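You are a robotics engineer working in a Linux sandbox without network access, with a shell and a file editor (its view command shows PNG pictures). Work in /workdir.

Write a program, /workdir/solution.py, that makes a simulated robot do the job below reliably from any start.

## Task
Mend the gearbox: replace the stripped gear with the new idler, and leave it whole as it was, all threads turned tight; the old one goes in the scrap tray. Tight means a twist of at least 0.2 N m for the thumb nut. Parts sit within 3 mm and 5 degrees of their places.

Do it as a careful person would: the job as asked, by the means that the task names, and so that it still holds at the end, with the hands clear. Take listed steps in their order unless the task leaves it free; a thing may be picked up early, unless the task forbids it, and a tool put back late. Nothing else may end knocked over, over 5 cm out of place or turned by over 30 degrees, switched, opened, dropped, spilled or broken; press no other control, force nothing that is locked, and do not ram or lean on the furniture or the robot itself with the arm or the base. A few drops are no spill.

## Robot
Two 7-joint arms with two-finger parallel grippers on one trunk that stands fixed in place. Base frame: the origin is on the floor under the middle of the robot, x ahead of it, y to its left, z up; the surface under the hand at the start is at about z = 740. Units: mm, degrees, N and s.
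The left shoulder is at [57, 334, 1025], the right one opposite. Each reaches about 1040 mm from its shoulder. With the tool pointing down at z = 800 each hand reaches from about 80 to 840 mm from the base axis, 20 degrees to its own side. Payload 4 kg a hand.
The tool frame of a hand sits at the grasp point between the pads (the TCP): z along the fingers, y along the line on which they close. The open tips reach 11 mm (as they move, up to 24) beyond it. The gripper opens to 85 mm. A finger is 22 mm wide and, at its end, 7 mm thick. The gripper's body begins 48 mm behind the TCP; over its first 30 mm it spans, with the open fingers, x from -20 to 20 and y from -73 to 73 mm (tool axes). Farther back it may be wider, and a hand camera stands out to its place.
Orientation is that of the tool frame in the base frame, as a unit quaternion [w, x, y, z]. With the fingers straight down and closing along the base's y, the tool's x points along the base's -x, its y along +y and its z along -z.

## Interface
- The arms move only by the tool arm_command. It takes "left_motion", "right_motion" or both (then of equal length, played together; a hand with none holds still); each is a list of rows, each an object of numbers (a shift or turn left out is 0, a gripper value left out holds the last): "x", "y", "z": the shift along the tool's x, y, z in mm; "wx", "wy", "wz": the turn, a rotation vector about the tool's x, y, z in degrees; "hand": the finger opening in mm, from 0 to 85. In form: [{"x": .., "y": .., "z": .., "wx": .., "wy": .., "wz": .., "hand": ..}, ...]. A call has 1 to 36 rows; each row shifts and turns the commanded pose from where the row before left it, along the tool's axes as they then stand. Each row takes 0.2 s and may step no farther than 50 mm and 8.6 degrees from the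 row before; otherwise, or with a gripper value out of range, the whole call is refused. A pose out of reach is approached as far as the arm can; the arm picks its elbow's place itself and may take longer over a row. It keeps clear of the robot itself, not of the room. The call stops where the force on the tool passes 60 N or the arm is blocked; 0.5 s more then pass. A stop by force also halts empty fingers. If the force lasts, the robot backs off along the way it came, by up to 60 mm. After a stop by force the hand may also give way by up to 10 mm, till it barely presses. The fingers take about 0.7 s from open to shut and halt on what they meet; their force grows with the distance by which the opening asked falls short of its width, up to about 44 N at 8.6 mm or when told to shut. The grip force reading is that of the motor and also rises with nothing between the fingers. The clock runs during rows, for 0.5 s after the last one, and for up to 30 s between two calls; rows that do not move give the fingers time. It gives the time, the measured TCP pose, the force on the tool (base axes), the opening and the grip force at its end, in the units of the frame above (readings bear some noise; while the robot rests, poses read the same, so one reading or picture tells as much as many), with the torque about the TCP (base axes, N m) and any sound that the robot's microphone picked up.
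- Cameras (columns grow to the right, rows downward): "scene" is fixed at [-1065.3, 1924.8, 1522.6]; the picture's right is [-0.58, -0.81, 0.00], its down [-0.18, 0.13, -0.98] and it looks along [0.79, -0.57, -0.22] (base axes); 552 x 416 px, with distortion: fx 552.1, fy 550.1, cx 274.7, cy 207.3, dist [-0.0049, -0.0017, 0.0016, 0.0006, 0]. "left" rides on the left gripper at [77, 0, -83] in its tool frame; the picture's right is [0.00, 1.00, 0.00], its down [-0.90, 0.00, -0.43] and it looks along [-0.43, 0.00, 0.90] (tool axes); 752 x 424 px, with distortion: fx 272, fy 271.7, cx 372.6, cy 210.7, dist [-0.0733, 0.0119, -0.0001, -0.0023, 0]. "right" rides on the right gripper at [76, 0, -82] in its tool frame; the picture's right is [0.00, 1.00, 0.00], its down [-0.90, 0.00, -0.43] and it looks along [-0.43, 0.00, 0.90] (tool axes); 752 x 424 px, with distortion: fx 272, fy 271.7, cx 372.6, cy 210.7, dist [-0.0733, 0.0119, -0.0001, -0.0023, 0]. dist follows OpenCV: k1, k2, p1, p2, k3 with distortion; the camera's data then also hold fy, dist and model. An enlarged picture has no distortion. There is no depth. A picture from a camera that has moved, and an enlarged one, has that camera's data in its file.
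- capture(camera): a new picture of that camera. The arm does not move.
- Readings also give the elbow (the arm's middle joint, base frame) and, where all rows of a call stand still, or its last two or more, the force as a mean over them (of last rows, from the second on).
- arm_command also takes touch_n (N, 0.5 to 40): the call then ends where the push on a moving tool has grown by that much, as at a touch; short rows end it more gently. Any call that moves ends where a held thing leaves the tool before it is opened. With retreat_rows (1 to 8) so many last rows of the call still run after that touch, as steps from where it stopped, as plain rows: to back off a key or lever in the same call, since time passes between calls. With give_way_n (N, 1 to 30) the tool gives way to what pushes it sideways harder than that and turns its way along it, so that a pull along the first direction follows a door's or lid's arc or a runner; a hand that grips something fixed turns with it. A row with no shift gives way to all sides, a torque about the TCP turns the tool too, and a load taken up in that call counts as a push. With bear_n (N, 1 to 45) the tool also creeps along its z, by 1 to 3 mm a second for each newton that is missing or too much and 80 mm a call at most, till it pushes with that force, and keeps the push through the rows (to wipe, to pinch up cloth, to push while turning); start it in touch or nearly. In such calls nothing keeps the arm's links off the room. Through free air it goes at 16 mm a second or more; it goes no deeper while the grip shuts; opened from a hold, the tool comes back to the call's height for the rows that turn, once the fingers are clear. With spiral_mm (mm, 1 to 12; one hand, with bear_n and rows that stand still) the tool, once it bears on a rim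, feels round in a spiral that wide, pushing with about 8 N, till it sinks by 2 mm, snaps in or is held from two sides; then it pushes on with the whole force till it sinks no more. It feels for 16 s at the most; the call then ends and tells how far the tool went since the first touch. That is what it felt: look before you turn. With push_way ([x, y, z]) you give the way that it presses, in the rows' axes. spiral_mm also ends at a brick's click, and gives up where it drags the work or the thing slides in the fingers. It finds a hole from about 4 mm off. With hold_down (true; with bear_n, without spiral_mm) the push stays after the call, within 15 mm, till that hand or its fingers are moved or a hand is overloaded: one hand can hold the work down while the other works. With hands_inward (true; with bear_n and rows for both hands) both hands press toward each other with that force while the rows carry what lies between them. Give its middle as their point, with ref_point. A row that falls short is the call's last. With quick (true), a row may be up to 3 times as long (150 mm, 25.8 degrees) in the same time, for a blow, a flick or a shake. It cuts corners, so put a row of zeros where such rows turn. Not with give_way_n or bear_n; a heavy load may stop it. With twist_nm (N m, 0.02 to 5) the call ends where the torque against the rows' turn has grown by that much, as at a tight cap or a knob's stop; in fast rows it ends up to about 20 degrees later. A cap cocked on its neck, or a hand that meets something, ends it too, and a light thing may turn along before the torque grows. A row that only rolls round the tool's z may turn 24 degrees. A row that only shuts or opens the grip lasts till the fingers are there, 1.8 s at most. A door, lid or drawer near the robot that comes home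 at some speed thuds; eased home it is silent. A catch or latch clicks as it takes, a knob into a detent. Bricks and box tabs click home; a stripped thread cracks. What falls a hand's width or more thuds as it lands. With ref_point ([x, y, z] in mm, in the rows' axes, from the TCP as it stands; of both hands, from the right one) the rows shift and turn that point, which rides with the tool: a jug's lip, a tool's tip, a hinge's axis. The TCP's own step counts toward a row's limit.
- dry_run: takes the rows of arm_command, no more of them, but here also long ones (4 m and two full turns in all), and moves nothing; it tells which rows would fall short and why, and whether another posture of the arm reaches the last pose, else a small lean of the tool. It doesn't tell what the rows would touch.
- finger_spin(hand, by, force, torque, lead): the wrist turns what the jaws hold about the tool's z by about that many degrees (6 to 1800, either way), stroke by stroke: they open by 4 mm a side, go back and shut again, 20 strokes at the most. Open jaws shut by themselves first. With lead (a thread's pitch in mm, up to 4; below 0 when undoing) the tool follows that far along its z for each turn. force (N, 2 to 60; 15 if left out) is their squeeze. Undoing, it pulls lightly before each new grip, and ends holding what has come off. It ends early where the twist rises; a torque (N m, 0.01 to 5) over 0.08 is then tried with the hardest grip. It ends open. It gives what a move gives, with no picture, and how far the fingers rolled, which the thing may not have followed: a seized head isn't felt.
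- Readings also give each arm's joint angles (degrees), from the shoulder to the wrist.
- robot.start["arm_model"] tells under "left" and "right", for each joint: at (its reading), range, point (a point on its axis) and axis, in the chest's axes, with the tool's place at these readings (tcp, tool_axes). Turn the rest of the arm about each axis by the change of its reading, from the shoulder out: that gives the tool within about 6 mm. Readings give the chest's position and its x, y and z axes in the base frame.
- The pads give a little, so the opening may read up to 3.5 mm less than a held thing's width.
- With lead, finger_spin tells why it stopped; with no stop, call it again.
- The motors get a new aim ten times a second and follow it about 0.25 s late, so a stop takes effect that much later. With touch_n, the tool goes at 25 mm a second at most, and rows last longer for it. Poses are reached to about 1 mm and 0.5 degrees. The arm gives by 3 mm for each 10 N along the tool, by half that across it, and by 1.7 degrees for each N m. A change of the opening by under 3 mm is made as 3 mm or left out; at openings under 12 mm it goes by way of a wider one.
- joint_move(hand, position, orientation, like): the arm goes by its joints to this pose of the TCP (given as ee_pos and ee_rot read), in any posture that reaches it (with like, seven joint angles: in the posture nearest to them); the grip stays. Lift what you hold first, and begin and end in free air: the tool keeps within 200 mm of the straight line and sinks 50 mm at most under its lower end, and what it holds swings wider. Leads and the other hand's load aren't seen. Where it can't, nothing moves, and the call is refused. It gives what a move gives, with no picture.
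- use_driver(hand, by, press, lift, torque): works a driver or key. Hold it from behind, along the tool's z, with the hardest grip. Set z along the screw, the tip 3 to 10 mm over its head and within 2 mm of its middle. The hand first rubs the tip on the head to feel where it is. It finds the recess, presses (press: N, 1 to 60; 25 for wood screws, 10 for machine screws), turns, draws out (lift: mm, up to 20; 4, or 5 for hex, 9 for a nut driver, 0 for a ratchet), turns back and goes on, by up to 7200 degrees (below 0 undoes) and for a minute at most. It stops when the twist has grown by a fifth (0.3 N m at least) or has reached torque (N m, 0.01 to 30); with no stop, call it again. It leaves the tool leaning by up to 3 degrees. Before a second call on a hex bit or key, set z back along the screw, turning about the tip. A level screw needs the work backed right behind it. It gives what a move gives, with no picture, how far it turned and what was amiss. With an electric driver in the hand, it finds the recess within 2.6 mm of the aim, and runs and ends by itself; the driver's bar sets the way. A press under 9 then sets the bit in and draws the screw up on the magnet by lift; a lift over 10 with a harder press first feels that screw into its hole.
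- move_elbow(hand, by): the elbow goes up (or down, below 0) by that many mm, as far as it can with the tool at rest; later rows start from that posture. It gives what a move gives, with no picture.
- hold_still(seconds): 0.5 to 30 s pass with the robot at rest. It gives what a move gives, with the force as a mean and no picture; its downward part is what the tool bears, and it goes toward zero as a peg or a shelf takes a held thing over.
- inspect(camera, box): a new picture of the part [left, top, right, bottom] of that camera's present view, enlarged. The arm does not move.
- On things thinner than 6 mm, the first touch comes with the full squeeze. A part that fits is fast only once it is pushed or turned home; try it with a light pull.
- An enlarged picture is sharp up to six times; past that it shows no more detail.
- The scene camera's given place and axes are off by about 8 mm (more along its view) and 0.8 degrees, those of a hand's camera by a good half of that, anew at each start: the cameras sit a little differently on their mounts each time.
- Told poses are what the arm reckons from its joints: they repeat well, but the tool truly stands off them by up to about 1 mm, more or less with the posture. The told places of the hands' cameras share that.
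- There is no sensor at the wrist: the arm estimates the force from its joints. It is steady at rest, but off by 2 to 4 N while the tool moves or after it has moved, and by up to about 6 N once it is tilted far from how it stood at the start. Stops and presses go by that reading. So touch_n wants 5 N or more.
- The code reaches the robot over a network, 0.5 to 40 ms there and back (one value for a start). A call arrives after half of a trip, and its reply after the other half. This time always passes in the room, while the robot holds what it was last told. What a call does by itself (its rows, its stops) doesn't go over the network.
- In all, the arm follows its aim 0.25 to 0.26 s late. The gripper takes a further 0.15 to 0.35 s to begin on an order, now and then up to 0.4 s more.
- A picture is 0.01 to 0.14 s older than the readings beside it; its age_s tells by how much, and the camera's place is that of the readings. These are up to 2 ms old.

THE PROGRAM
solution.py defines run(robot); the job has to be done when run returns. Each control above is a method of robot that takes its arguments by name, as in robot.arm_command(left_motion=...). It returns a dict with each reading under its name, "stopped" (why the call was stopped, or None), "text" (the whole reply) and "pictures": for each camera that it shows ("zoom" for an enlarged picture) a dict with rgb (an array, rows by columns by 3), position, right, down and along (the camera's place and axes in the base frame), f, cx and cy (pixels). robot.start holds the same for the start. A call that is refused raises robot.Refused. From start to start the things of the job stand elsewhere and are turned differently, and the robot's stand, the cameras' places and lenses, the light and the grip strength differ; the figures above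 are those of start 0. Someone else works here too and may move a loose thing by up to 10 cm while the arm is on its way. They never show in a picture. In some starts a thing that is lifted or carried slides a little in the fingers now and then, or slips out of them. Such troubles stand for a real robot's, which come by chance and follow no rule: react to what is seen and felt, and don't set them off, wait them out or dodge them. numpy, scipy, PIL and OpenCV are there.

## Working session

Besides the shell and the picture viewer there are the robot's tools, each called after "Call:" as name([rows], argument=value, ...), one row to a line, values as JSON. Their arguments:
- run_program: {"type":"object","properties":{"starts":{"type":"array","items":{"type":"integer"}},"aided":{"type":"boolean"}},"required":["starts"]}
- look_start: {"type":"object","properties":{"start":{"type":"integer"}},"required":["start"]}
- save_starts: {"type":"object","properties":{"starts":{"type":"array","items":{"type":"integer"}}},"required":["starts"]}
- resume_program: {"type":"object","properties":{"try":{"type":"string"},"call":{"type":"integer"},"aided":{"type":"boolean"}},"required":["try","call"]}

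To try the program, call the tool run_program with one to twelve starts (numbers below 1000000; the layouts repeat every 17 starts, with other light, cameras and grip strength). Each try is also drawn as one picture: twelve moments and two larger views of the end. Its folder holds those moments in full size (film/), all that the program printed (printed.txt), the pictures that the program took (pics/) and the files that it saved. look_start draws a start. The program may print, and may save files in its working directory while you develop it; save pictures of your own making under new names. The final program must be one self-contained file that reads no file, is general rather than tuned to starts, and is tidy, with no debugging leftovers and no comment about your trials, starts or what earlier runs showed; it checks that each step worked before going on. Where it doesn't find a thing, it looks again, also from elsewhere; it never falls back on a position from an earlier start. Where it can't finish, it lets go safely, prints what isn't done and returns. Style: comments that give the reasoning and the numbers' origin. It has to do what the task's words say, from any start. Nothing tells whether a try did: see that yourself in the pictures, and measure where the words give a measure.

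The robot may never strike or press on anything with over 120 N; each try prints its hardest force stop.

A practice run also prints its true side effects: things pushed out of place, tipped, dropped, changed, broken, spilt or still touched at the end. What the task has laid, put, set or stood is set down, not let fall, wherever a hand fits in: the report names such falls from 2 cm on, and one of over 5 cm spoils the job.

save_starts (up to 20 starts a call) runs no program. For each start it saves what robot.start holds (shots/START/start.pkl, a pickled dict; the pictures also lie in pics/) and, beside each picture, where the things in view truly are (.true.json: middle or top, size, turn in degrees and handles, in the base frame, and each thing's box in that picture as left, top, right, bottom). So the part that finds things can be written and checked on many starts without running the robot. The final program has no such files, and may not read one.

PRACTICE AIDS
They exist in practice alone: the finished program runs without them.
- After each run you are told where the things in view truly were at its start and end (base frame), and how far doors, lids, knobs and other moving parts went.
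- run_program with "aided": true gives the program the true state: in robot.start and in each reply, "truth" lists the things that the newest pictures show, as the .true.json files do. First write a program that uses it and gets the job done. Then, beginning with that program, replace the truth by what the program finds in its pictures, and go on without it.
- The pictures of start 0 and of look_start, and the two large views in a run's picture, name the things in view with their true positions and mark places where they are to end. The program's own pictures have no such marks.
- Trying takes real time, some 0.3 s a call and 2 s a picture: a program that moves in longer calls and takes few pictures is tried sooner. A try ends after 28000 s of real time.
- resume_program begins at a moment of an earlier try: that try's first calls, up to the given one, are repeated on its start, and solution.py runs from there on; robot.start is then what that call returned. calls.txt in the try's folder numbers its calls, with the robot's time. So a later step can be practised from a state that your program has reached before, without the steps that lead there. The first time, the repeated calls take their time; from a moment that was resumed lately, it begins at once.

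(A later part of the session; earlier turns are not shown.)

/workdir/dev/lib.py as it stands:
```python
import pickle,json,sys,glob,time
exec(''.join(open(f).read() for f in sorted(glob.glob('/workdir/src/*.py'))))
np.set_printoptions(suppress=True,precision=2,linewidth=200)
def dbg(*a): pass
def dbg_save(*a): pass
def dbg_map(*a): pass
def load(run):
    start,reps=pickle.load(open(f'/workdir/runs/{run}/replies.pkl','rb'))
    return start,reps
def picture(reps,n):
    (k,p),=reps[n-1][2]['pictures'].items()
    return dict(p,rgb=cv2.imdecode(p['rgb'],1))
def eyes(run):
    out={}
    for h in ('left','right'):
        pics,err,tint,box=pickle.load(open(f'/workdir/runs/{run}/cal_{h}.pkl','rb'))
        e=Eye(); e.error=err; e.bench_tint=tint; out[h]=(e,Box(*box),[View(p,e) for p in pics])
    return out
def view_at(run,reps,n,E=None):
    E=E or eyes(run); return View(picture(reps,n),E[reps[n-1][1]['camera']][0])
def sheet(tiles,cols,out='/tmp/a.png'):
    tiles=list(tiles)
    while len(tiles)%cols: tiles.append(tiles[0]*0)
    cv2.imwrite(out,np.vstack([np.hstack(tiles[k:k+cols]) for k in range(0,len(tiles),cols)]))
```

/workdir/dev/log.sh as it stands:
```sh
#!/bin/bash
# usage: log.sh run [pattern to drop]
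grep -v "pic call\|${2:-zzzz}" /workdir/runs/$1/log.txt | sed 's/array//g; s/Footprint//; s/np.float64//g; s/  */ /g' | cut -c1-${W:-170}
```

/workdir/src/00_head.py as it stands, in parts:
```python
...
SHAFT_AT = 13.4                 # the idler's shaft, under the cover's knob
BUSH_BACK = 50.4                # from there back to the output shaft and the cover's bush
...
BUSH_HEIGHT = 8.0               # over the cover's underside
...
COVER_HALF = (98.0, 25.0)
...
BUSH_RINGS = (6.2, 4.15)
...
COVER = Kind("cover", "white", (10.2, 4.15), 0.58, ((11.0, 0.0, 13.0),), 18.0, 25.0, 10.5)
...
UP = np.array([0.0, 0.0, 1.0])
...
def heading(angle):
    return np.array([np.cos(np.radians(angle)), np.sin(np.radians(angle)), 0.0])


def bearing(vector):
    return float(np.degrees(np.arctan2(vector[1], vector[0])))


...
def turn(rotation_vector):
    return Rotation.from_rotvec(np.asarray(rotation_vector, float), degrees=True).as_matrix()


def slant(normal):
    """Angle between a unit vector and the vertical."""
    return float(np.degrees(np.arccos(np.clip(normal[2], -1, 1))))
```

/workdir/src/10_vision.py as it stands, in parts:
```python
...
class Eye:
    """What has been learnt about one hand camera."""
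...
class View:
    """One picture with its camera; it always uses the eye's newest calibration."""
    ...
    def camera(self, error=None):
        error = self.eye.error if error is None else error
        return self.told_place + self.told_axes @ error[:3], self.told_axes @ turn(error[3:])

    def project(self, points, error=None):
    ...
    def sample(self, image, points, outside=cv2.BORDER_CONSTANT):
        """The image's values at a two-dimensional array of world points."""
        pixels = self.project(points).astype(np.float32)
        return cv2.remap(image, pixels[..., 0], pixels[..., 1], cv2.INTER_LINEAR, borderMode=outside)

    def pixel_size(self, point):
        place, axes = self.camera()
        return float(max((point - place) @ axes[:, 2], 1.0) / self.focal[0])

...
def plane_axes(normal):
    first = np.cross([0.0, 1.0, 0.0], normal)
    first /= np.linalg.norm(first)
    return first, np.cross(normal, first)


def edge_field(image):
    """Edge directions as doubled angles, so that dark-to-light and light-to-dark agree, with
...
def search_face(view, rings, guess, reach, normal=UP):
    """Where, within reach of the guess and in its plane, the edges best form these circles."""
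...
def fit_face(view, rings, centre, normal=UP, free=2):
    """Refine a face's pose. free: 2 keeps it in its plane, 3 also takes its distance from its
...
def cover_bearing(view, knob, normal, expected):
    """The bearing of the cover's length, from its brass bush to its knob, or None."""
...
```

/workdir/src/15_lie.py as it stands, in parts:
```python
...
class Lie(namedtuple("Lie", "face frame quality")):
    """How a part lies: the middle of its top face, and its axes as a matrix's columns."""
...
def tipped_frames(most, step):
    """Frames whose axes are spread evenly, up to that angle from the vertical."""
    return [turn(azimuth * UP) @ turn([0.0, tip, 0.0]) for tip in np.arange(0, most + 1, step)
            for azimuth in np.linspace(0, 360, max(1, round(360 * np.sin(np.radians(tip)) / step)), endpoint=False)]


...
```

```bash
cd /workdir && W=170 dev/log.sh 021_start19 "travel\|stroke\|calibrated\|   call\|bush" | sed -n '/take the cover off/,/screw the first/p' | head -80; echo; W=170 dev/log.sh 021_start7 "travel\|stroke\|calibrated\|bush" | sed -n '/screw the first/,/screw the second/p' | head -60
```

```text
 312 ===== take the cover off
 323 examine cover [630.38 78.41 807.91] [ 0.34 0.11 -0.38] q 0.72
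 330 candidates cover [(0.55, ([623., 21.])), (0.54, ([603., 53.])), (0.53, ([605., 108.])), (0.47, ([655., 108.])), (0.26, ([653., -2.]))]
 340 LIE 0 cover [630.1 64.9 800.2] slant 1 az -102 q 0.94 
 340 hold cost 0.0 left handle 0 to 0 lean 0 from yaw -12 [1.14 0. 0. ] open 34.0 covered 10.5
 354 rescue cover touched False [0.85 0.19 0.75] w 21.5
 362 set down cover [539.97 161.4 758.3 ] above 0.6 True
 366 examine cover [540.33 161.88 758.65] [0.24 1.15 0.35] q 1.00
 371 close cover [-0.04 -0.18 -0.5 ] w 22.0 force 49.8 False
 375 set down cover [539.97 161.4 758.3 ] above -0.5 True
 378 ===== put the stripped gear in the scrap tray
 389 examine stripped gear [629.46 78.26 791.64] [-0.58 -0.05 1.85] q 0.60
 389 teeth 7.32 clear 0.68
 390 examine stripped gear [628.59 78.14 793.38] [-1.85 -0.39 3.58] q 0.62
 390 teeth 7.33 clear 0.67
 395 close stripped gear [ 0.77 -0.05 0. ] w 19.7 force 49.5 False
 402 tray (middle=([ 636., -156., 740.]), yaw=96, half=(55.0, 45.0), height=25.0) 0.6322458386421204
 407 set down stripped gear [ 636. -156. 766.8] above 0.0 True
 410 tray (middle=([ 644., -156., 740.]), yaw=84, half=(55.0, 45.0), height=25.0) 0.7777805924415588
 410 examine stripped gear [ 634.58 -156.31 767.93] [-2.53 -0.5 1.14] q 0.66
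 410 teeth 6.48 clear 0.66
 410 ===== fit the new idler
 422 examine idler [544.73 8.61 764.55] [0.73 0.61 1.75] q 0.77
 422 teeth 3.02 clear 0.78
 427 close idler [0.11 0.09 0.5 ] w 20.0 force 49.2 False
 431 grip idler [ 0.9 0.55 -0.7 ] tilt 0.7 q 0.81 w 20.0
 431 teeth in hand 6.19 (expected 7.17) clear 0.30
 437 lowered idler 7.0 above 1.0 off before [ 0.12 -0.62] after [-0.28 0.28] yaw off 0.5
 439 seated? idler [-0.08 -0.07 1.04] q 0.74
 439 ===== put the cover back
 441 examine cover [539.78 160.92 758.73] [-0.12 0.48 0.43] q 1.00
 446 close cover [ 0.27 -0.31 0. ] w 0.0 force 40.1 False
 449 MISHAP the fingers missed the cover
 452 examine cover [515.22 186.17 752.01] [-24.81 25.25 -6.28] q 0.60
 460 candidates cover [(0.61, ([518., 186.])), (0.56, ([518., 236.])), (0.26, ([530., 303.])), (0.18, ([645., 148.])), (0.05, ([705., 13.]))]
 470 LIE 1 cover [515.5 223.3 750.9] slant 0 az 126 q 0.83 
 477 examine cover [516.58 237.33 759.01] [1.01 0.53 0.71] q 1.00
 482 close cover [ 0.42 -0.03 0.2 ] w 22.0 force 49.5 False
 487 grip cover [ 1.33 0.33 -0.13] tilt 0.2 q 1.00 w 22.0
 492 lowered cover 7.0 above 0.9 off before [-0.16 0.73] after [0.14 0.63] yaw off -0.1
 495 seated? cover [0.6 0.68 0.13] q 0.60
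 495 ===== screw the first thumb nut tight

 396 ===== screw the first thumb nut tight
 399 examine thumb nut 1 [611.63 99.55 760.5 ] [ 0.19 -0.26 1.39] q 1.00
 405 close thumb nut 1 [-0.03 -0.05 0.2 ] w 25.7 force 47.7 False
 409 grip thumb nut 1 [1.1 0.51 6.82] tilt 2.3 q 0.47 w 26.0
 409 MISHAP the thumb nut 1 doesn't go down to its seat
 415 set down thumb nut 1 [600. 76. 759.1] above 10.4 True
 416 grip thumb nut 1 [0.6 0.39 9.3 ] tilt 6.2 q 0.50 w 25.7
 421 set down thumb nut 1 [552. 148. 759.1] above 10.0 True
 422 grip thumb nut 1 [0.37 0.54 9.04] tilt 0.8 q 1.00 w 25.7
 428 set down thumb nut 1 [528. 52. 759.1] above 1.3 True
 439 examine thumb nut 1 [526.2 53.6 759.87] [-1.35 0.68 0.76] q 1.00
 444 close thumb nut 1 [ 0.34 0.3 -0.3 ] w 25.7 force 48.1 False
 448 grip thumb nut 1 [ 1.21 0.29 -0.63] tilt 0.7 q 0.97 w 25.7
 452 lowered thumb nut 1 7.0 above 1.2 off before [ 0.53 -0.21] after [-0.47 0.49] yaw off 0.3
 462 pull 0.0
 470 nut rise 6.04 by size [-0.35 0.75 6.15] q 1.00
 550 nut rise 1.10 by size [-0.2 0.73 1.12] q 1.00
 572 nut rise 0.85 by size [-0.23 0.72 0.89] q 1.00
 574 ===== screw the second thumb nut tight
```

```bash
cd /workdir && cat /tmp/l2.py; cat > /tmp/c1.py <<'E'
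exec(open('/workdir/dev/lib.py').read())
import glob
for f in sorted(glob.glob('/workdir/runs/02[01]_start*/lies.pkl')):
    L=pickle.load(open(f,'rb'))
    for i,l in enumerate(L):
        if l['kind']=='cover':
            t=l['truth']
            print(f.split('/')[3],i,len(l['pics']),l['guess'].round(),np.round(l['lie'][0]),'%.2f'%l['lie'][2],t and {k:t[k] for k in t if k not in('name','box','size')})
E
python3 /tmp/c1.py | cut -c1-260
```

```text
exec(open('/workdir/dev/lib.py').read())
import os
for run in sorted(os.listdir('/workdir/runs')):
    f=f'/workdir/runs/{run}/lies.pkl'
    if not os.path.exists(f): continue
    start,reps=load(run); E=eyes(run)
    m=BenchMap(); m.survey(E['left'][2]+E['right'][2]+[View(start['pictures'][h],E[h][0]) for h in E],{})
    for k,L in enumerate(pickle.load(open(f,'rb'))):
        e=Eye(); e.error=L['err']; e.bench_tint=L['tint']
        V=[View(dict(p,rgb=cv2.imdecode(p['rgb'],1)),e) for p in L['pics']]
        t0=time.time()
        lie=find_body([v.without(L['wipe'],m.on_top(v)) for v in V],NUT,L['guess'],L['bench'],m.height_at)
        mid=lie.face-lie.axis*9.5; t=L['truth']
        rings=[find_face(v,NUT.rings,at_height(mid,L['bench']+19),6.0,3).quality for v in V]
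        print(run,k,'slant %.0f q %.2f'%(slant(lie.axis),lie.quality),(mid-t['centre']).round(0) if t else '',t['tilt'] if t else '',np.round(rings,2),'%.1fs'%(time.time()-t0))
020_start2 0 3 [556. 104. 760.] [554. 153. 751.] 0.85 {'centre': [557.0, 137.0, 749.0], 'yaw': -90.0, 'tilt': 0, 'foot_top_z': [740.0, 758.0]}
020_start2 1 3 [554. 153. 751.] [557. 148. 760.] 0.82 {'centre': [557.0, 137.0, 749.0], 'yaw': -90.0, 'tilt': 0, 'foot_top_z': [740.0, 758.0]}
020_start2 2 3 [532.  63. 760.] [510. 112. 755.] 0.96 {'centre': [517.0, 102.0, 749.0], 'yaw': -56.0, 'tilt': 173, 'foot_top_z': [727.0, 770.0]}
020_start3 0 3 [595.   4. 760.] [595.   5. 758.] 0.85 {'centre': [596.0, -9.0, 749.0], 'yaw': -87.0, 'tilt': 0, 'foot_top_z': [740.0, 758.0]}
020_start3 1 3 [583.  -2. 760.] [582.  43. 764.] 0.99 {'centre': [581.0, 29.0, 754.0], 'yaw': -95.0, 'tilt': 3, 'foot_top_z': [740.0, 769.0]}
020_start7 0 3 [602. -99. 760.] [630. -71. 809.] 1.00 {'centre': [630.0, -85.0, 799.0], 'yaw': -90.0, 'tilt': 0, 'foot_top_z': [790.0, 808.0]}
020_start7 1 3 [ 606. -127.  760.] [629. -72. 787.] 0.77 {'centre': [607.0, -78.0, 798.0], 'yaw': -90.0, 'tilt': 53, 'foot_top_z': [772.0, 825.0]}
020_start7 2 3 [ 649. -162.  760.] [ 643. -192.  771.] 0.67 {'centre': [560.0, -81.0, 755.0], 'yaw': -87.0, 'tilt': 5, 'foot_top_z': [740.0, 770.0]}
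020_start7 3 3 [ 643. -192.  771.] [ 596. -256.  794.] 0.54 {'centre': [560.0, -81.0, 755.0], 'yaw': -87.0, 'tilt': 5, 'foot_top_z': [740.0, 770.0]}
020_start7 4 3 [ 596. -256.  794.] [ 587. -266.  792.] 0.63 {'centre': [560.0, -81.0, 755.0], 'yaw': -87.0, 'tilt': 5, 'foot_top_z': [740.0, 770.0]}
020_start7 5 3 [ 587. -266.  792.] [ 585. -267.  793.] 0.60 {'centre': [560.0, -81.0, 755.0], 'yaw': -87.0, 'tilt': 5, 'foot_top_z': [740.0, 770.0]}
020_start7 6 3 [ 585. -267.  793.] [ 585. -267.  792.] 0.62 {'centre': [560.0, -81.0, 755.0], 'yaw': -87.0, 'tilt': 5, 'foot_top_z': [740.0, 770.0]}
020_start7 7 3 [ 585. -267.  792.] [ 585. -267.  792.] 0.62 {'centre': [560.0, -81.0, 755.0], 'yaw': -87.0, 'tilt': 5, 'foot_top_z': [740.0, 770.0]}
020_start7 8 3 [ 585. -267.  792.] [ 585. -268.  793.] 0.64 {'centre': [560.0, -81.0, 755.0], 'yaw': -87.0, 'tilt': 5, 'foot_top_z': [740.0, 770.0]}
020_start7 9 3 [ 585. -268.  793.] [ 585. -267.  793.] 0.60 {'centre': [560.0, -81.0, 755.0], 'yaw': -87.0, 'tilt': 5, 'foot_top_z': [740.0, 770.0]}
020_start7 10 3 [ 585. -267.  793.] [ 584. -268.  794.] 0.62 {'centre': [560.0, -81.0, 755.0], 'yaw': -87.0, 'tilt': 5, 'foot_top_z': [740.0, 770.0]}
020_start7 11 3 [ 584. -268.  794.] [ 585. -268.  794.] 0.59 {'centre': [560.0, -81.0, 755.0], 'yaw': -87.0, 'tilt': 5, 'foot_top_z': [740.0, 770.0]}
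020_start7 12 3 [ 585. -268.  794.] [ 585. -268.  792.] 0.60 {'centre': [560.0, -81.0, 755.0], 'yaw': -87.0, 'tilt': 5, 'foot_top_z': [740.0, 770.0]}
020_start7 13 3 [ 585. -268.  792.] [ 585. -267.  794.] 0.63 {'centre': [560.0, -81.0, 755.0], 'yaw': -87.0, 'tilt': 5, 'foot_top_z': [740.0, 770.0]}
020_start8 0 3 [566.  91. 760.] [625. 107. 811.] 0.69 {'centre': [614.0, 94.0, 797.0], 'yaw': 180.0, 'tilt': 58, 'foot_top_z': [767.0, 827.0]}
020_start8 1 3 [625. 107. 811.] [668.  57. 763.] 0.93 {'centre': [613.0, 94.0, 797.0], 'yaw': 180.0, 'tilt': 58, 'foot_top_z': [766.0, 829.0]}
020_start8 2 3 [668.  57. 763.] [674.  71. 764.] 0.96 {'centre': [613.0, 94.0, 797.0], 'yaw': 180.0, 'tilt': 58, 'foot_top_z': [766.0, 829.0]}
020_start8 3 3 [674.  71. 764.] [663.  61. 764.] 0.90 {'centre': [612.0, 94.0, 797.0], 'yaw': 180.0, 'tilt': 58, 'foot_top_z': [766.0, 829.0]}
020_start8 4 3 [663.  61. 764.] [664.  62. 764.] 0.87 {'centre': [612.0, 94.0, 797.0], 'yaw': 180.0, 'tilt': 57, 'foot_top_z': [766.0, 829.0]}
020_start8 5 3 [664.  62. 764.] [660.  78. 763.] 0.87 {'centre': [612.0, 94.0, 797.0], 'yaw': 180.0, 'tilt': 58, 'foot_top_z': [766.0, 829.0]}
020_start8 6 3 [660.  78. 763.] [675.  69. 764.] 0.97 {'centre': [612.0, 94.0, 797.0], 'yaw': -180.0, 'tilt': 57, 'foot_top_z': [766.0, 829.0]}
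020_start8 7 3 [675.  69. 764.] [658.  78. 763.] 0.84 {'centre': [612.0, 94.0, 797.0], 'yaw': 180.0, 'tilt': 58, 'foot_top_z': [766.0, 829.0]}
020_start8 8 3 [658.  78. 763.] [675.  70. 765.] 0.94 {'centre': [612.0, 94.0, 797.0], 'yaw': 180.0, 'tilt': 57, 'foot_top_z': [766.0, 829.0]}
020_start8 9 3 [675.  70. 765.] [658.  78. 763.] 0.87 {'centre': [612.0, 94.0, 797.0], 'yaw': 180.0, 'tilt': 57, 'foot_top_z': [766.0, 829.0]}
020_start8 10 3 [658.  78. 763.] [675.  69. 765.] 0.98 {'centre': [612.0, 94.0, 797.0], 'yaw': 180.0, 'tilt': 57, 'foot_top_z': [766.0, 829.0]}
020_start8 11 3 [675.  69. 765.] [627.  68. 786.] 0.83 {'centre': [612.0, 94.0, 797.0], 'yaw': 180.0, 'tilt': 58, 'foot_top_z': [766.0, 829.0]}
020_start8 12 3 [627.  68. 786.] [678.  70. 764.] 0.88 {'centre': [612.0, 94.0, 797.0], 'yaw': 180.0, 'tilt': 58, 'foot_top_z': [766.0, 829.0]}
021_start19 0 3 [623.  21. 760.] [630.  78. 809.] 0.94 None
021_start19 1 3 [518. 186. 760.] [516. 237. 760.] 0.83 None
021_start23 0 3 [698. -13. 760.] [703.  31. 762.] 0.65 None
021_start23 1 3 [745. -15. 760.] [743.  28. 762.] 0.61 None
021_start23 2 3 [738. -16. 760.] [745.  27. 761.] 0.64 None
```

```bash
cd /workdir && cat > /tmp/c2.py <<'E'
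exec(open('/workdir/dev/lib.py').read())
tiles=[]
for run,i in (('020_start2',2),('020_start7',1),('020_start8',1)):
    l=pickle.load(open(f'/workdir/runs/{run}/lies.pkl','rb'))[i]
    for p in l['pics']:
        im=cv2.imdecode(p['rgb'],1)[...,::-1]
        tiles.append(cv2.resize(im,(640,361),interpolation=cv2.INTER_AREA))
sheet(tiles,3)
E
python3 /tmp/c2.py; W=170 dev/log.sh 021_start23 "travel\|stroke\|calibrated\|   call\|bush" | sed -n '/put the cover back/,/screw the first/p'
```

```text
 387 ===== put the cover back
 389 examine cover [703.48 31.18 759.05] [-17.47 -58.22 0.56] q 0.29
 396 candidates cover [(0.59, ([698., -13.])), (0.56, ([701., 29.])), (0.48, ([653., -16.])), (0.47, ([611., 157.])), (0.42, ([613., -38.]))]
 406 LIE 0 cover [702.9 17.6 753.2] slant 1 az 15 q 0.65 
 406 hold cost 0.6 left handle 0 to 0 lean 10 from yaw 15 [ 0. -8.84 0. ] open 34.0 covered 9.3
 421 rescue cover touched False [-0.6 0.27 0.16] w 21.6
 426 set down cover [743.94 29.4 758.49] above 2.8 True
 430 examine cover [737.27 29.41 765.72] [-7.51 -0.16 7.23] q 0.50
 437 candidates cover [(0.71, ([745., -15.])), (0.64, ([742., 30.])), (0.39, ([612., -30.])), (0.24, ([655., 145.])), (0.22, ([ 795., -103.]))]
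 447 LIE 1 cover [742.7 14.5 752.5] slant 3 az -15 q 0.61 
 447 hold cost 1.2 left handle 0 to 0 lean -20 from yaw 180 [-0.71 17.37 0. ] open 34.0 covered 8.0
 465 rescue cover touched False [-0.29 -0.23 0.5 ] w 22.0
 470 set down cover [743.94 29.4 758.49] above 2.5 True
 478 examine cover [746.85 28.93 757.78] [ 1.84 0.02 -0.71] q 0.65
 485 candidates cover [(0.72, ([738., -16.])), (0.66, ([745., 29.])), (0.46, ([613., -29.])), (0.24, ([ 795., -104.])), (0.2, ([810., -46.]))]
 496 LIE 2 cover [745. 14.4 751.6] slant 4 az -48 q 0.64 
 496 hold cost 1.3 left handle 0 to 0 lean -20 from yaw 177 [-2.66 17.36 0. ] open 34.0 covered 8.0
 514 rescue cover touched False [-0.58 0.09 0.4 ] w 22.0
 518 set down cover [743.94 29.4 758.49] above 2.4 True
 527 examine cover [745.78 30.5 759.04] [1.4 0.51 0.56] q 0.58
 532 close cover [0.1 0.54 0.17] w 22.0 force 47.9 False
 537 set down cover [719.94 89.4 758.49] above -0.1 True
 540 examine cover [719.9 88.78 758.77] [-1.41 0.08 0.28] q 0.68
 545 close cover [-0.27 0.41 -0.09] w 22.0 force 47.4 False
 549 grip cover [0.06 0.12 0.1 ] tilt 0.2 q 1.00 w 22.0
 554 lowered cover 7.0 above 0.5 off before [ 0.01 -0.43] after [-0.09 0.07] yaw off -0.2
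 557 seated? cover [0.3 0.16 0.51] q 1.00
 557 ===== screw the first thumb nut tight
```

View /tmp/a.png

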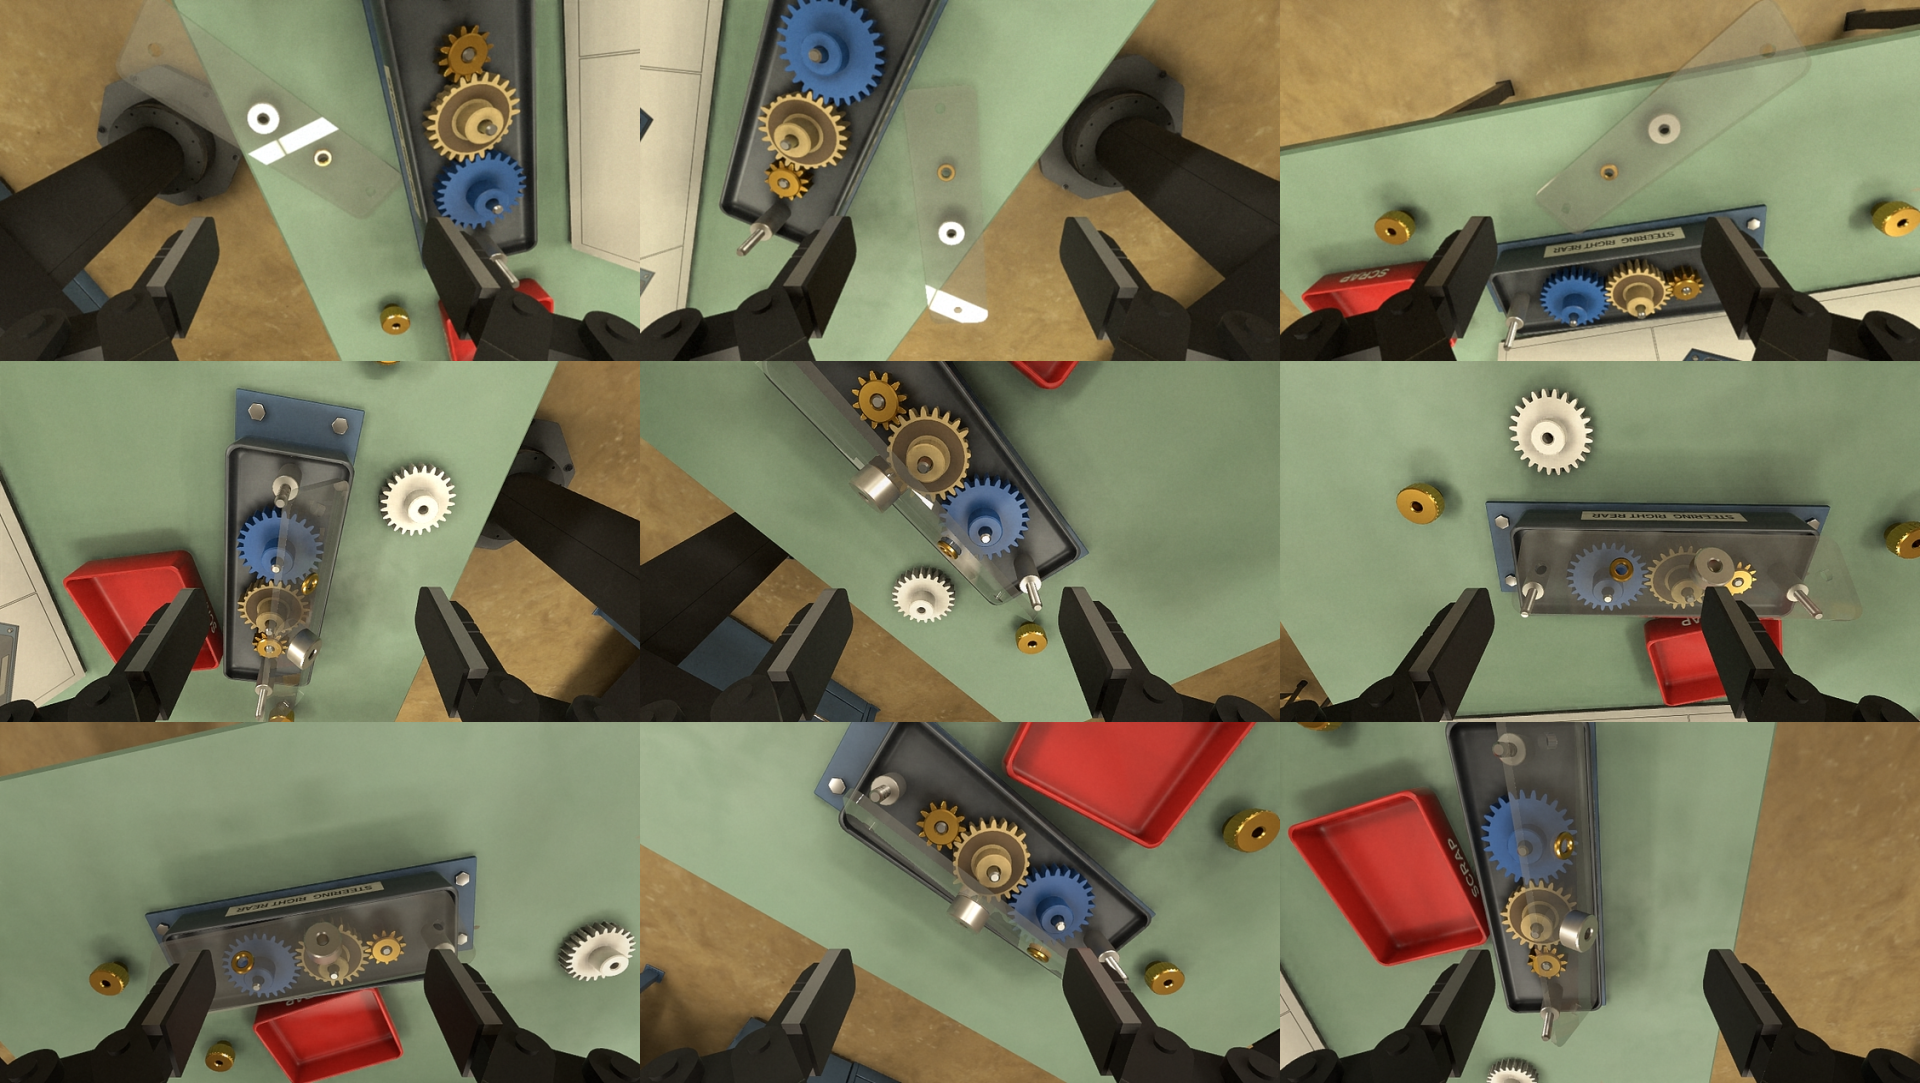

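```bash
cd /workdir && grep -n "pic call\|examine cover" runs/021_start23/log.txt | grep -B1 "examine cover" | cut -c1-90; grep -n "pic call\|examine cover\|bush" runs/021_start19/log.txt | grep -B1 -A4 "examine cover" | cut -c1-90 | head -8
```

```text
79: 309    pic call 109 inspect
80: 309 examine cover [629.37  78.26 809.16] [-0.6   0.42  0.67] q 1.00
--
122: 389    pic call 152 inspect
123: 389 examine cover [703.48  31.18 759.05] [-17.47 -58.22   0.56] q 0.29
--
234: 430    pic call 173 inspect
235: 430 examine cover [737.27  29.41 765.72] [-7.51 -0.16  7.23] q 0.50
--
350: 478    pic call 194 inspect
351: 478 examine cover [746.85  28.93 757.78] [ 1.84  0.02 -0.71] q 0.65
--
476: 527    pic call 215 inspect
477: 527 examine cover [745.78  30.5  759.04] [1.4  0.51 0.56] q 0.58
483: 540    pic call 225 inspect
484: 540 examine cover [719.9   88.78 758.77] [-1.41  0.08  0.28] q 0.68
90: 323    pic call 141 inspect
91: 323 examine cover [630.38  78.41 807.91] [ 0.34  0.11 -0.38] q 0.72
92: 323    bush 0 q 0.53 dist 49.92
93: 323    bush 20 q 0.28 dist 60.51
94: 323    bush -20 q 0.22 dist 57.06
95: 323    bush 40 q 0.33 dist 49.35
--
171: 366    pic call 162 inspect
```

```bash
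cd /workdir && cat > /tmp/c3.py <<'E'
exec(open('/workdir/dev/lib.py').read())
tiles=[]
s,reps=load('021_start23')
for n in (152,173,194,215,225):
    tiles.append(cv2.resize(picture(reps,n)['rgb'][...,::-1],(640,361),interpolation=cv2.INTER_AREA))
s,reps=load('021_start19')
tiles.append(cv2.resize(picture(reps,141)['rgb'][...,::-1],(640,361),interpolation=cv2.INTER_AREA))
l=pickle.load(open(f'/workdir/runs/021_start23/lies.pkl','rb'))[1]
for p in l['pics']:
    tiles.append(cv2.resize(cv2.imdecode(p['rgb'],1)[...,::-1],(640,361),interpolation=cv2.INTER_AREA))
sheet(tiles,3)
E
python3 /tmp/c3.py
```

```text
(no output)
```

View /tmp/a.png

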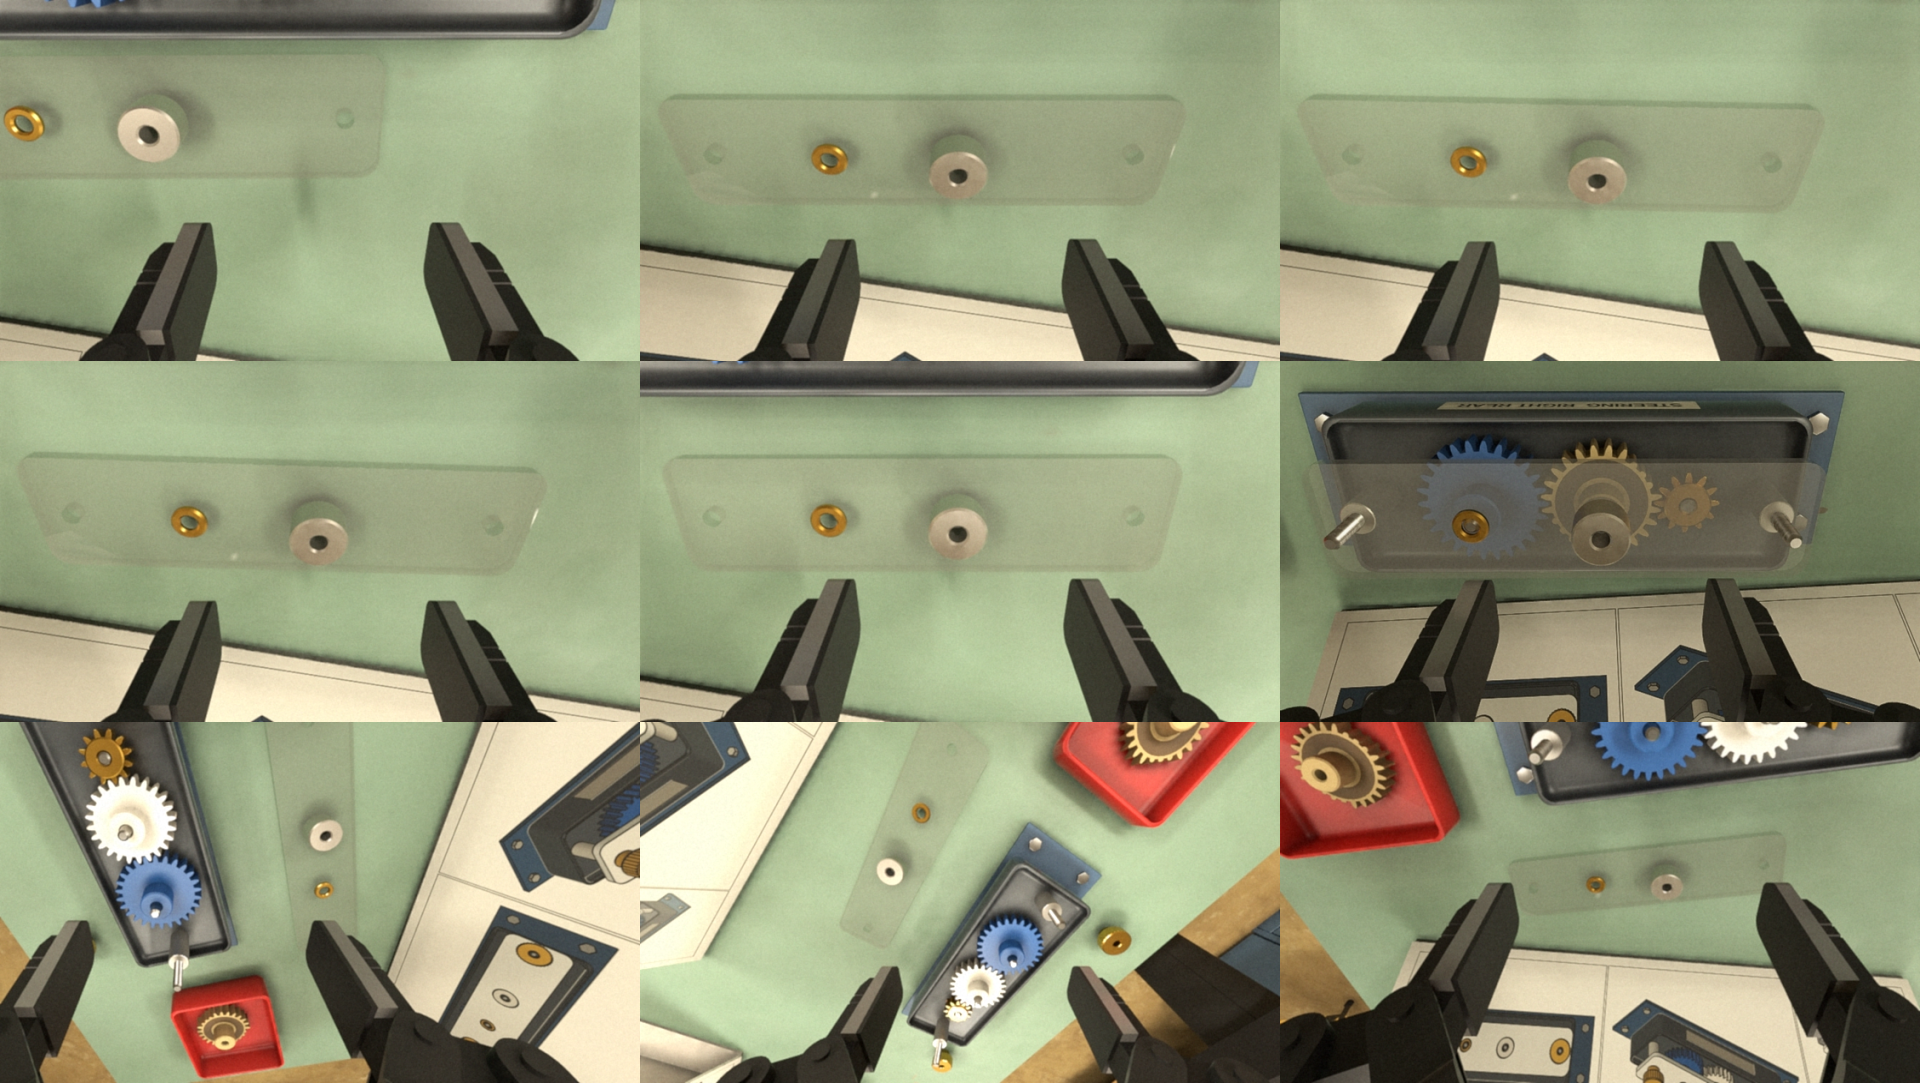

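```bash
cd /workdir && cat > /tmp/c4.py <<'E'
exec(open('/workdir/dev/lib.py').read())
s,reps=load('021_start23'); v=view_at('021_start23',reps,225)
def rect(v,o,ex,ey):
    a,b=np.mgrid[-35:35:0.125,-120:100:0.125]
    im=v.sample(v.rgb,o+b[...,None]*ex+a[...,None]*ey).astype(np.float32)
    m=np.median(im,(0,1)); im=np.clip((im-m)*2+128,0,255).astype(np.uint8)[...,::-1].copy()
    for x in range(-120,100,10): cv2.line(im,((x+120)*8,0),((x+120)*8,8),(0,0,0)); cv2.putText(im,str(x),((x+120)*8,20),0,0.4,(0,0,0))
    for y in range(-30,35,5): cv2.line(im,(0,(y+35)*8),(10,(y+35)*8),(0,0,0)); cv2.putText(im,str(y),(12,(y+35)*8),0,0.4,(0,0,0))
    return im
k=np.array([719.9,88.78,758.5]); yaw=cover_bearing(v,k,UP,90); print(yaw)
t=[rect(v,k-13*UP,heading(yaw),heading(yaw+90))]
l=pickle.load(open(f'/workdir/runs/020_start2/lies.pkl','rb'))[2]
e=Eye(); e.error=l['err']
V=[View(dict(p,rgb=cv2.imdecode(p['rgb'],1)),e) for p in l['pics']]
print(l['lie'],l['truth'])
f=l['lie'][1]
t.append(rect(V[2],l['lie'][0],f[:,0],f[:,1]))
sheet(t,1)
E
python3 /tmp/c4.py
```

```text
90.4779271294419
(array([510.19, 111.65, 755.28]), array([[-0.51, -0.86,  0.07],
       [ 0.85, -0.51, -0.1 ],
       [ 0.12,  0.01,  0.99]]), 0.9583333333333334) {'name': 'gearbox cover', 'centre': [517.0, 102.0, 749.0], 'size': [196.0, 50.0, 18.0], 'yaw': -56.0, 'tilt': 173, 'foot_top_z': [727.0, 770.0]}
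```

View /tmp/a.png

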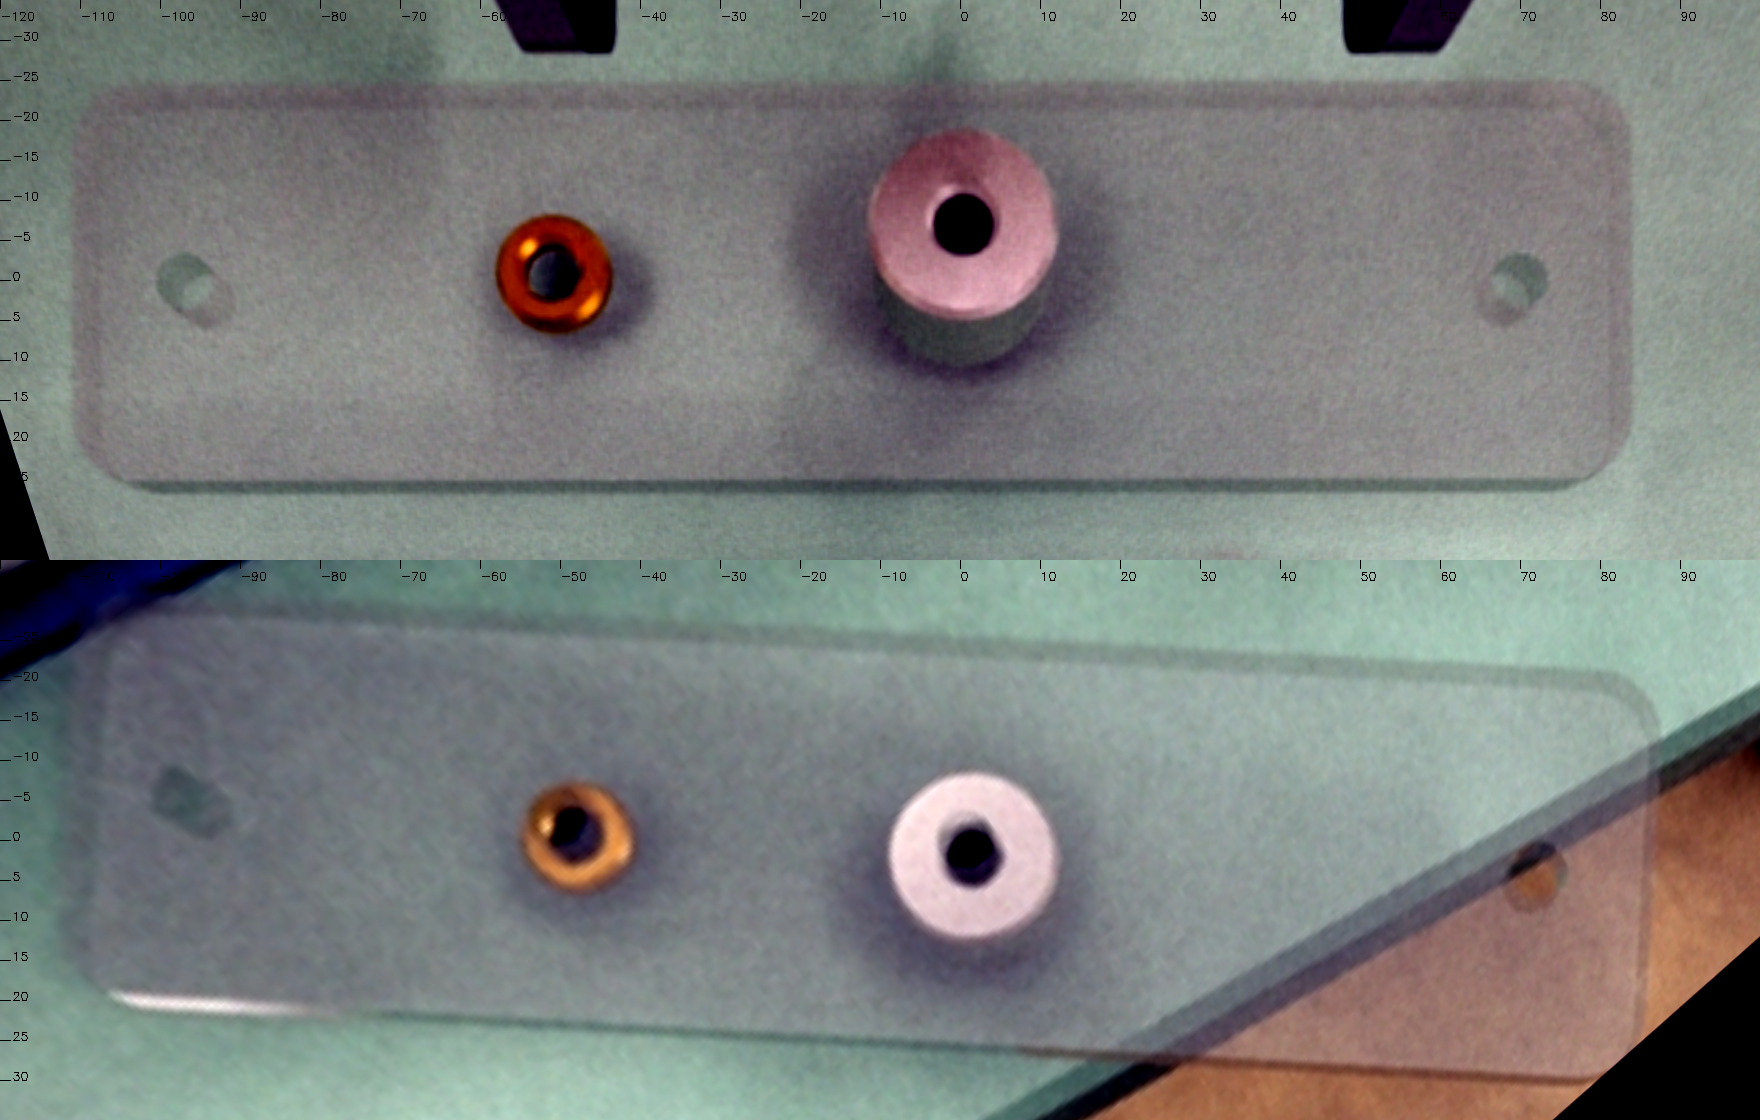

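```bash
cd /workdir && cp -r src dev/src_v3 && cat > /tmp/new_cover.py <<'E'
class Edges:
    """A view's edges, for telling how well the cover's lines fit it in many poses at once."""

    def __init__(self, view, blur):
        self.view = view
        self.field = np.dstack(edge_field(cv2.GaussianBlur(view.rgb.astype(np.float32), (0, 0), 0.8)))
        self.field = cv2.GaussianBlur(self.field, (0, 0), blur)

    def fit(self, faces, frames, count=None):
        """How well the cover's first so many lines follow edges: up to 1, less the more they are foreshortened."""
        below = np.einsum("mi,mi->m", self.view.camera()[0] - faces, frames[..., 2]) < -COVER.body[0][2]
        lines = COVER_LINES[below.astype(int), :count]
        points = faces[:, None] + lines[..., :3] @ frames.transpose(0, 2, 1)
        pixels = self.view.project(points)
        along = self.view.project(points + 0.1 * lines[..., 3:] @ frames.transpose(0, 2, 1)) - pixels
        cos, sin = np.moveaxis(cv2.remap(self.field, pixels.astype(np.float32), None, cv2.INTER_LINEAR), -1, 0)
        u, v = np.moveaxis(along, -1, 0)
        agreement = (cos * (u * u - v * v) - 2 * sin * u * v) / (np.hypot(u, v) + 1e-9)
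        return agreement.mean(1) * self.view.pixel_size(faces[0]) / 0.1


def cover_lines(from_below):
    """Points with their tangents: the knob's near end, the bush's, and both rims of the plate."""
    def circle(radius, count, x, down):
        return [(*(radius * heading(a) + [x, 0, -down]), *heading(a + 90)) for a in np.arange(count) * 360 / count]

    plate = COVER.body[0][2]
    lines = [p for radius in COVER.rings for p in circle(radius, 24, 0.0, plate if from_below else 0.0)]
    lines += [p for radius in BUSH_RINGS
              for p in circle(radius, 18, -BUSH_BACK, plate if from_below else COVER.height - BUSH_HEIGHT)]
    for side, down in product((-1, 1), (plate, COVER.height)):
        lines += [(x - SHAFT_AT, side * COVER_HALF[1], -down, 1, 0, 0) for x in np.linspace(-88, 88, 20)]
        lines += [(side * COVER_HALF[0] - SHAFT_AT, y, -down, 0, 1, 0) for y in np.linspace(-15, 15, 5)]
    return lines


COVER_LINES = np.array([cover_lines(False), cover_lines(True)])
KNOB_LINES = 48


def best_fit(edges, faces, frames, count=None):
    scores = np.mean([e.fit(faces, frames, count) for e in edges], 0)
    k = int(np.argmax(scores))
    return Lie(faces[k], frames[k], float(scores[k]))


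def climb(edges, lie, spread, rounds):
    """Improve a pose by random trials round the best so far, in ever smaller steps."""
    random = np.random.default_rng(0)
    for size in spread * 0.7 ** np.arange(rounds):
        steps = random.normal(size=(200, 6)) * size * [1, 1, 1, 4, 1.5, 1] * (random.random((200, 6)) < 0.5)
        steps[0] = 0
        lie = best_fit(edges, lie.face + steps[:, :3], lie.frame @ turn(steps[:, 3:]))
    return lie


def find_cover(views, guess, bench):
    rough, fine = ([Edges(view, blur) for view in views] for blur in (2.0, 0.6))
    knobs = []
    for view in views:
        sight = guess - view.camera()[0]
        starts = [(*search_face(view, COVER.rings, guess + sight * (bench + height - guess[2]) / sight[2], 70.0, normal), normal)
                  for height in (20, 45, 70) for normal in np.array(tipped_frames(66, 22))[..., 2]
                  if normal @ sight < -0.45 * np.linalg.norm(sight)]
        starts.sort(key=lambda start: -start[1])
        done = []
        for centre, _, normal in starts:
            pixel = view.project(centre)
            if len(done) < 12 and sum(np.linalg.norm(pixel - other) < 15 for other in done) < 3:
                done.append(pixel)
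                knob = fit_face(view, COVER.rings, centre, normal, 5)
                ray = knob.centre - view.camera()[0]
                faces = knob.centre + np.outer(np.arange(-30, 30, 1.0), ray / np.linalg.norm(ray))
                frame = np.c_[(*plane_axes(knob.normal), knob.normal)]
                knobs.append(best_fit(rough, faces, np.array([frame] * len(faces)), KNOB_LINES))
    knobs.sort(key=lambda knob: -knob.quality)
    spins = np.array([tip @ turn(spin * UP) for tip in tipped_frames(12, 6) for spin in np.arange(0, 360, 2.0)])
    lies, done = [], []
    for knob in knobs:
        if len(done) < 5 and all(np.linalg.norm(knob.face - other) > 3 for other in done):
            done.append(knob.face)
            for flip in (0, 1):
                frames = knob.frame @ spins @ turn([180.0 * flip, 0, 0])
                lie = best_fit(rough, knob.face + flip * COVER.body[0][2] * frames[..., 2], frames)
                lies.append(climb(fine, climb(rough, lie, 1.5, 4), 0.6, 5))
    lies.sort(key=lambda lie: -lie.quality)
    return lies
E
cat > /tmp/c5.py <<'E'
exec(open('/workdir/dev/lib.py').read())
exec(open('/tmp/new_cover.py').read())
from multiprocessing import Pool
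cv2.setNumThreads(1)
cases=[('020_start2',0),('020_start2',2),('020_start3',0),('020_start3',1),('020_start7',0),('020_start7',1),('020_start7',2),('020_start7',4),('020_start8',0),('020_start8',1),('020_start8',2),('020_start8',4),('021_start19',0),('021_start23',0),('021_start23',1)]
def job(c):
    l=pickle.load(open(f'/workdir/runs/{c[0]}/lies.pkl','rb'))[c[1]]
    e=Eye(); e.error=l['err']; e.bench_tint=l['tint']
    V=[View(dict(p,rgb=cv2.imdecode(p['rgb'],1)),e) for p in l['pics']]
    t0=time.process_time()
    lies=find_cover(V,l['guess'],l['bench']); t=l['truth']; lie=lies[0]
    mid=lie.face-lie.axis*9-SHAFT_AT*lie.frame[:,0]
    return f"{c} slant {slant(lie.axis):.0f} yaw {bearing(lie.frame[:,0]):.0f} q {np.round([x.quality for x in lies[:6]],2)} {(mid-t['centre']).round(1) if t else mid.round()} {(t['tilt'],t['yaw']) if t else ''} {time.process_time()-t0:.0f}s"
with Pool(4) as p:
    for r in p.map(job,cases): print(r)
E
nproc; OMP_NUM_THREADS=1 python3 /tmp/c5.py
```

```text
2
('020_start2', 0) slant 1 yaw 91 q [0.54 0.47 0.33 0.32 0.3  0.3 ] [-0.7 -1.  -1.5] (0, -90.0) 14s
('020_start2', 2) slant 173 yaw 124 q [0.64 0.43 0.21 0.2  0.19 0.19] [-0.9 -1.  -1.4] (173, -56.0) 13s
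('020_start3', 0) slant 0 yaw 93 q [0.61 0.49 0.32 0.2  0.2  0.19] [-0.3  0.9  0.2] (0, -87.0) 13s
('020_start3', 1) slant 3 yaw 85 q [0.63 0.5  0.34 0.32 0.29 0.24] [0.1 1.  0.4] (3, -95.0) 13s
('020_start7', 0) slant 0 yaw 90 q [0.62 0.49 0.33 0.24 0.22 0.22] [-0.5  0.2  0.3] (0, -90.0) 12s
('020_start7', 1) slant 51 yaw 90 q [0.39 0.3  0.27 0.27 0.26 0.24] [-0.7  0.8 -0.4] (53, -90.0) 12s
('020_start7', 2) slant 129 yaw -85 q [0.28 0.25 0.23 0.19 0.17 0.17] [ 63.6 -30.9  46.7] (5, -87.0) 12s
('020_start7', 4) slant 10 yaw -109 q [0.22 0.2  0.2  0.19 0.15 0.13] [  30.7 -154.3   -6.2] (5, -87.0) 11s
('020_start8', 0) slant 58 yaw -0 q [0.47 0.29 0.29 0.28 0.27 0.24] [0.8 0.5 0.2] (58, 180.0) 12s
('020_start8', 1) slant 58 yaw -0 q [0.41 0.3  0.3  0.27 0.27 0.26] [ 0.6  0.4 -0. ] (58, 180.0) 11s
('020_start8', 2) slant 57 yaw 0 q [0.4  0.37 0.32 0.3  0.3  0.26] [0.5 0.1 0.5] (58, 180.0) 11s
('020_start8', 4) slant 177 yaw -0 q [0.36 0.34 0.29 0.27 0.27 0.24] [  3.1 -24.4 -10.7] (57, 180.0) 12s
('021_start19', 0) slant 0 yaw 90 q [0.54 0.44 0.3  0.27 0.27 0.24] [630.  65. 800.]  11s
('021_start23', 0) slant 0 yaw 91 q [0.53 0.48 0.39 0.38 0.33 0.32] [703.  16. 749.]  12s
('021_start23', 1) slant 1 yaw 90 q [0.49 0.37 0.16 0.16 0.15 0.15] [744.  16. 749.]  12s
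```

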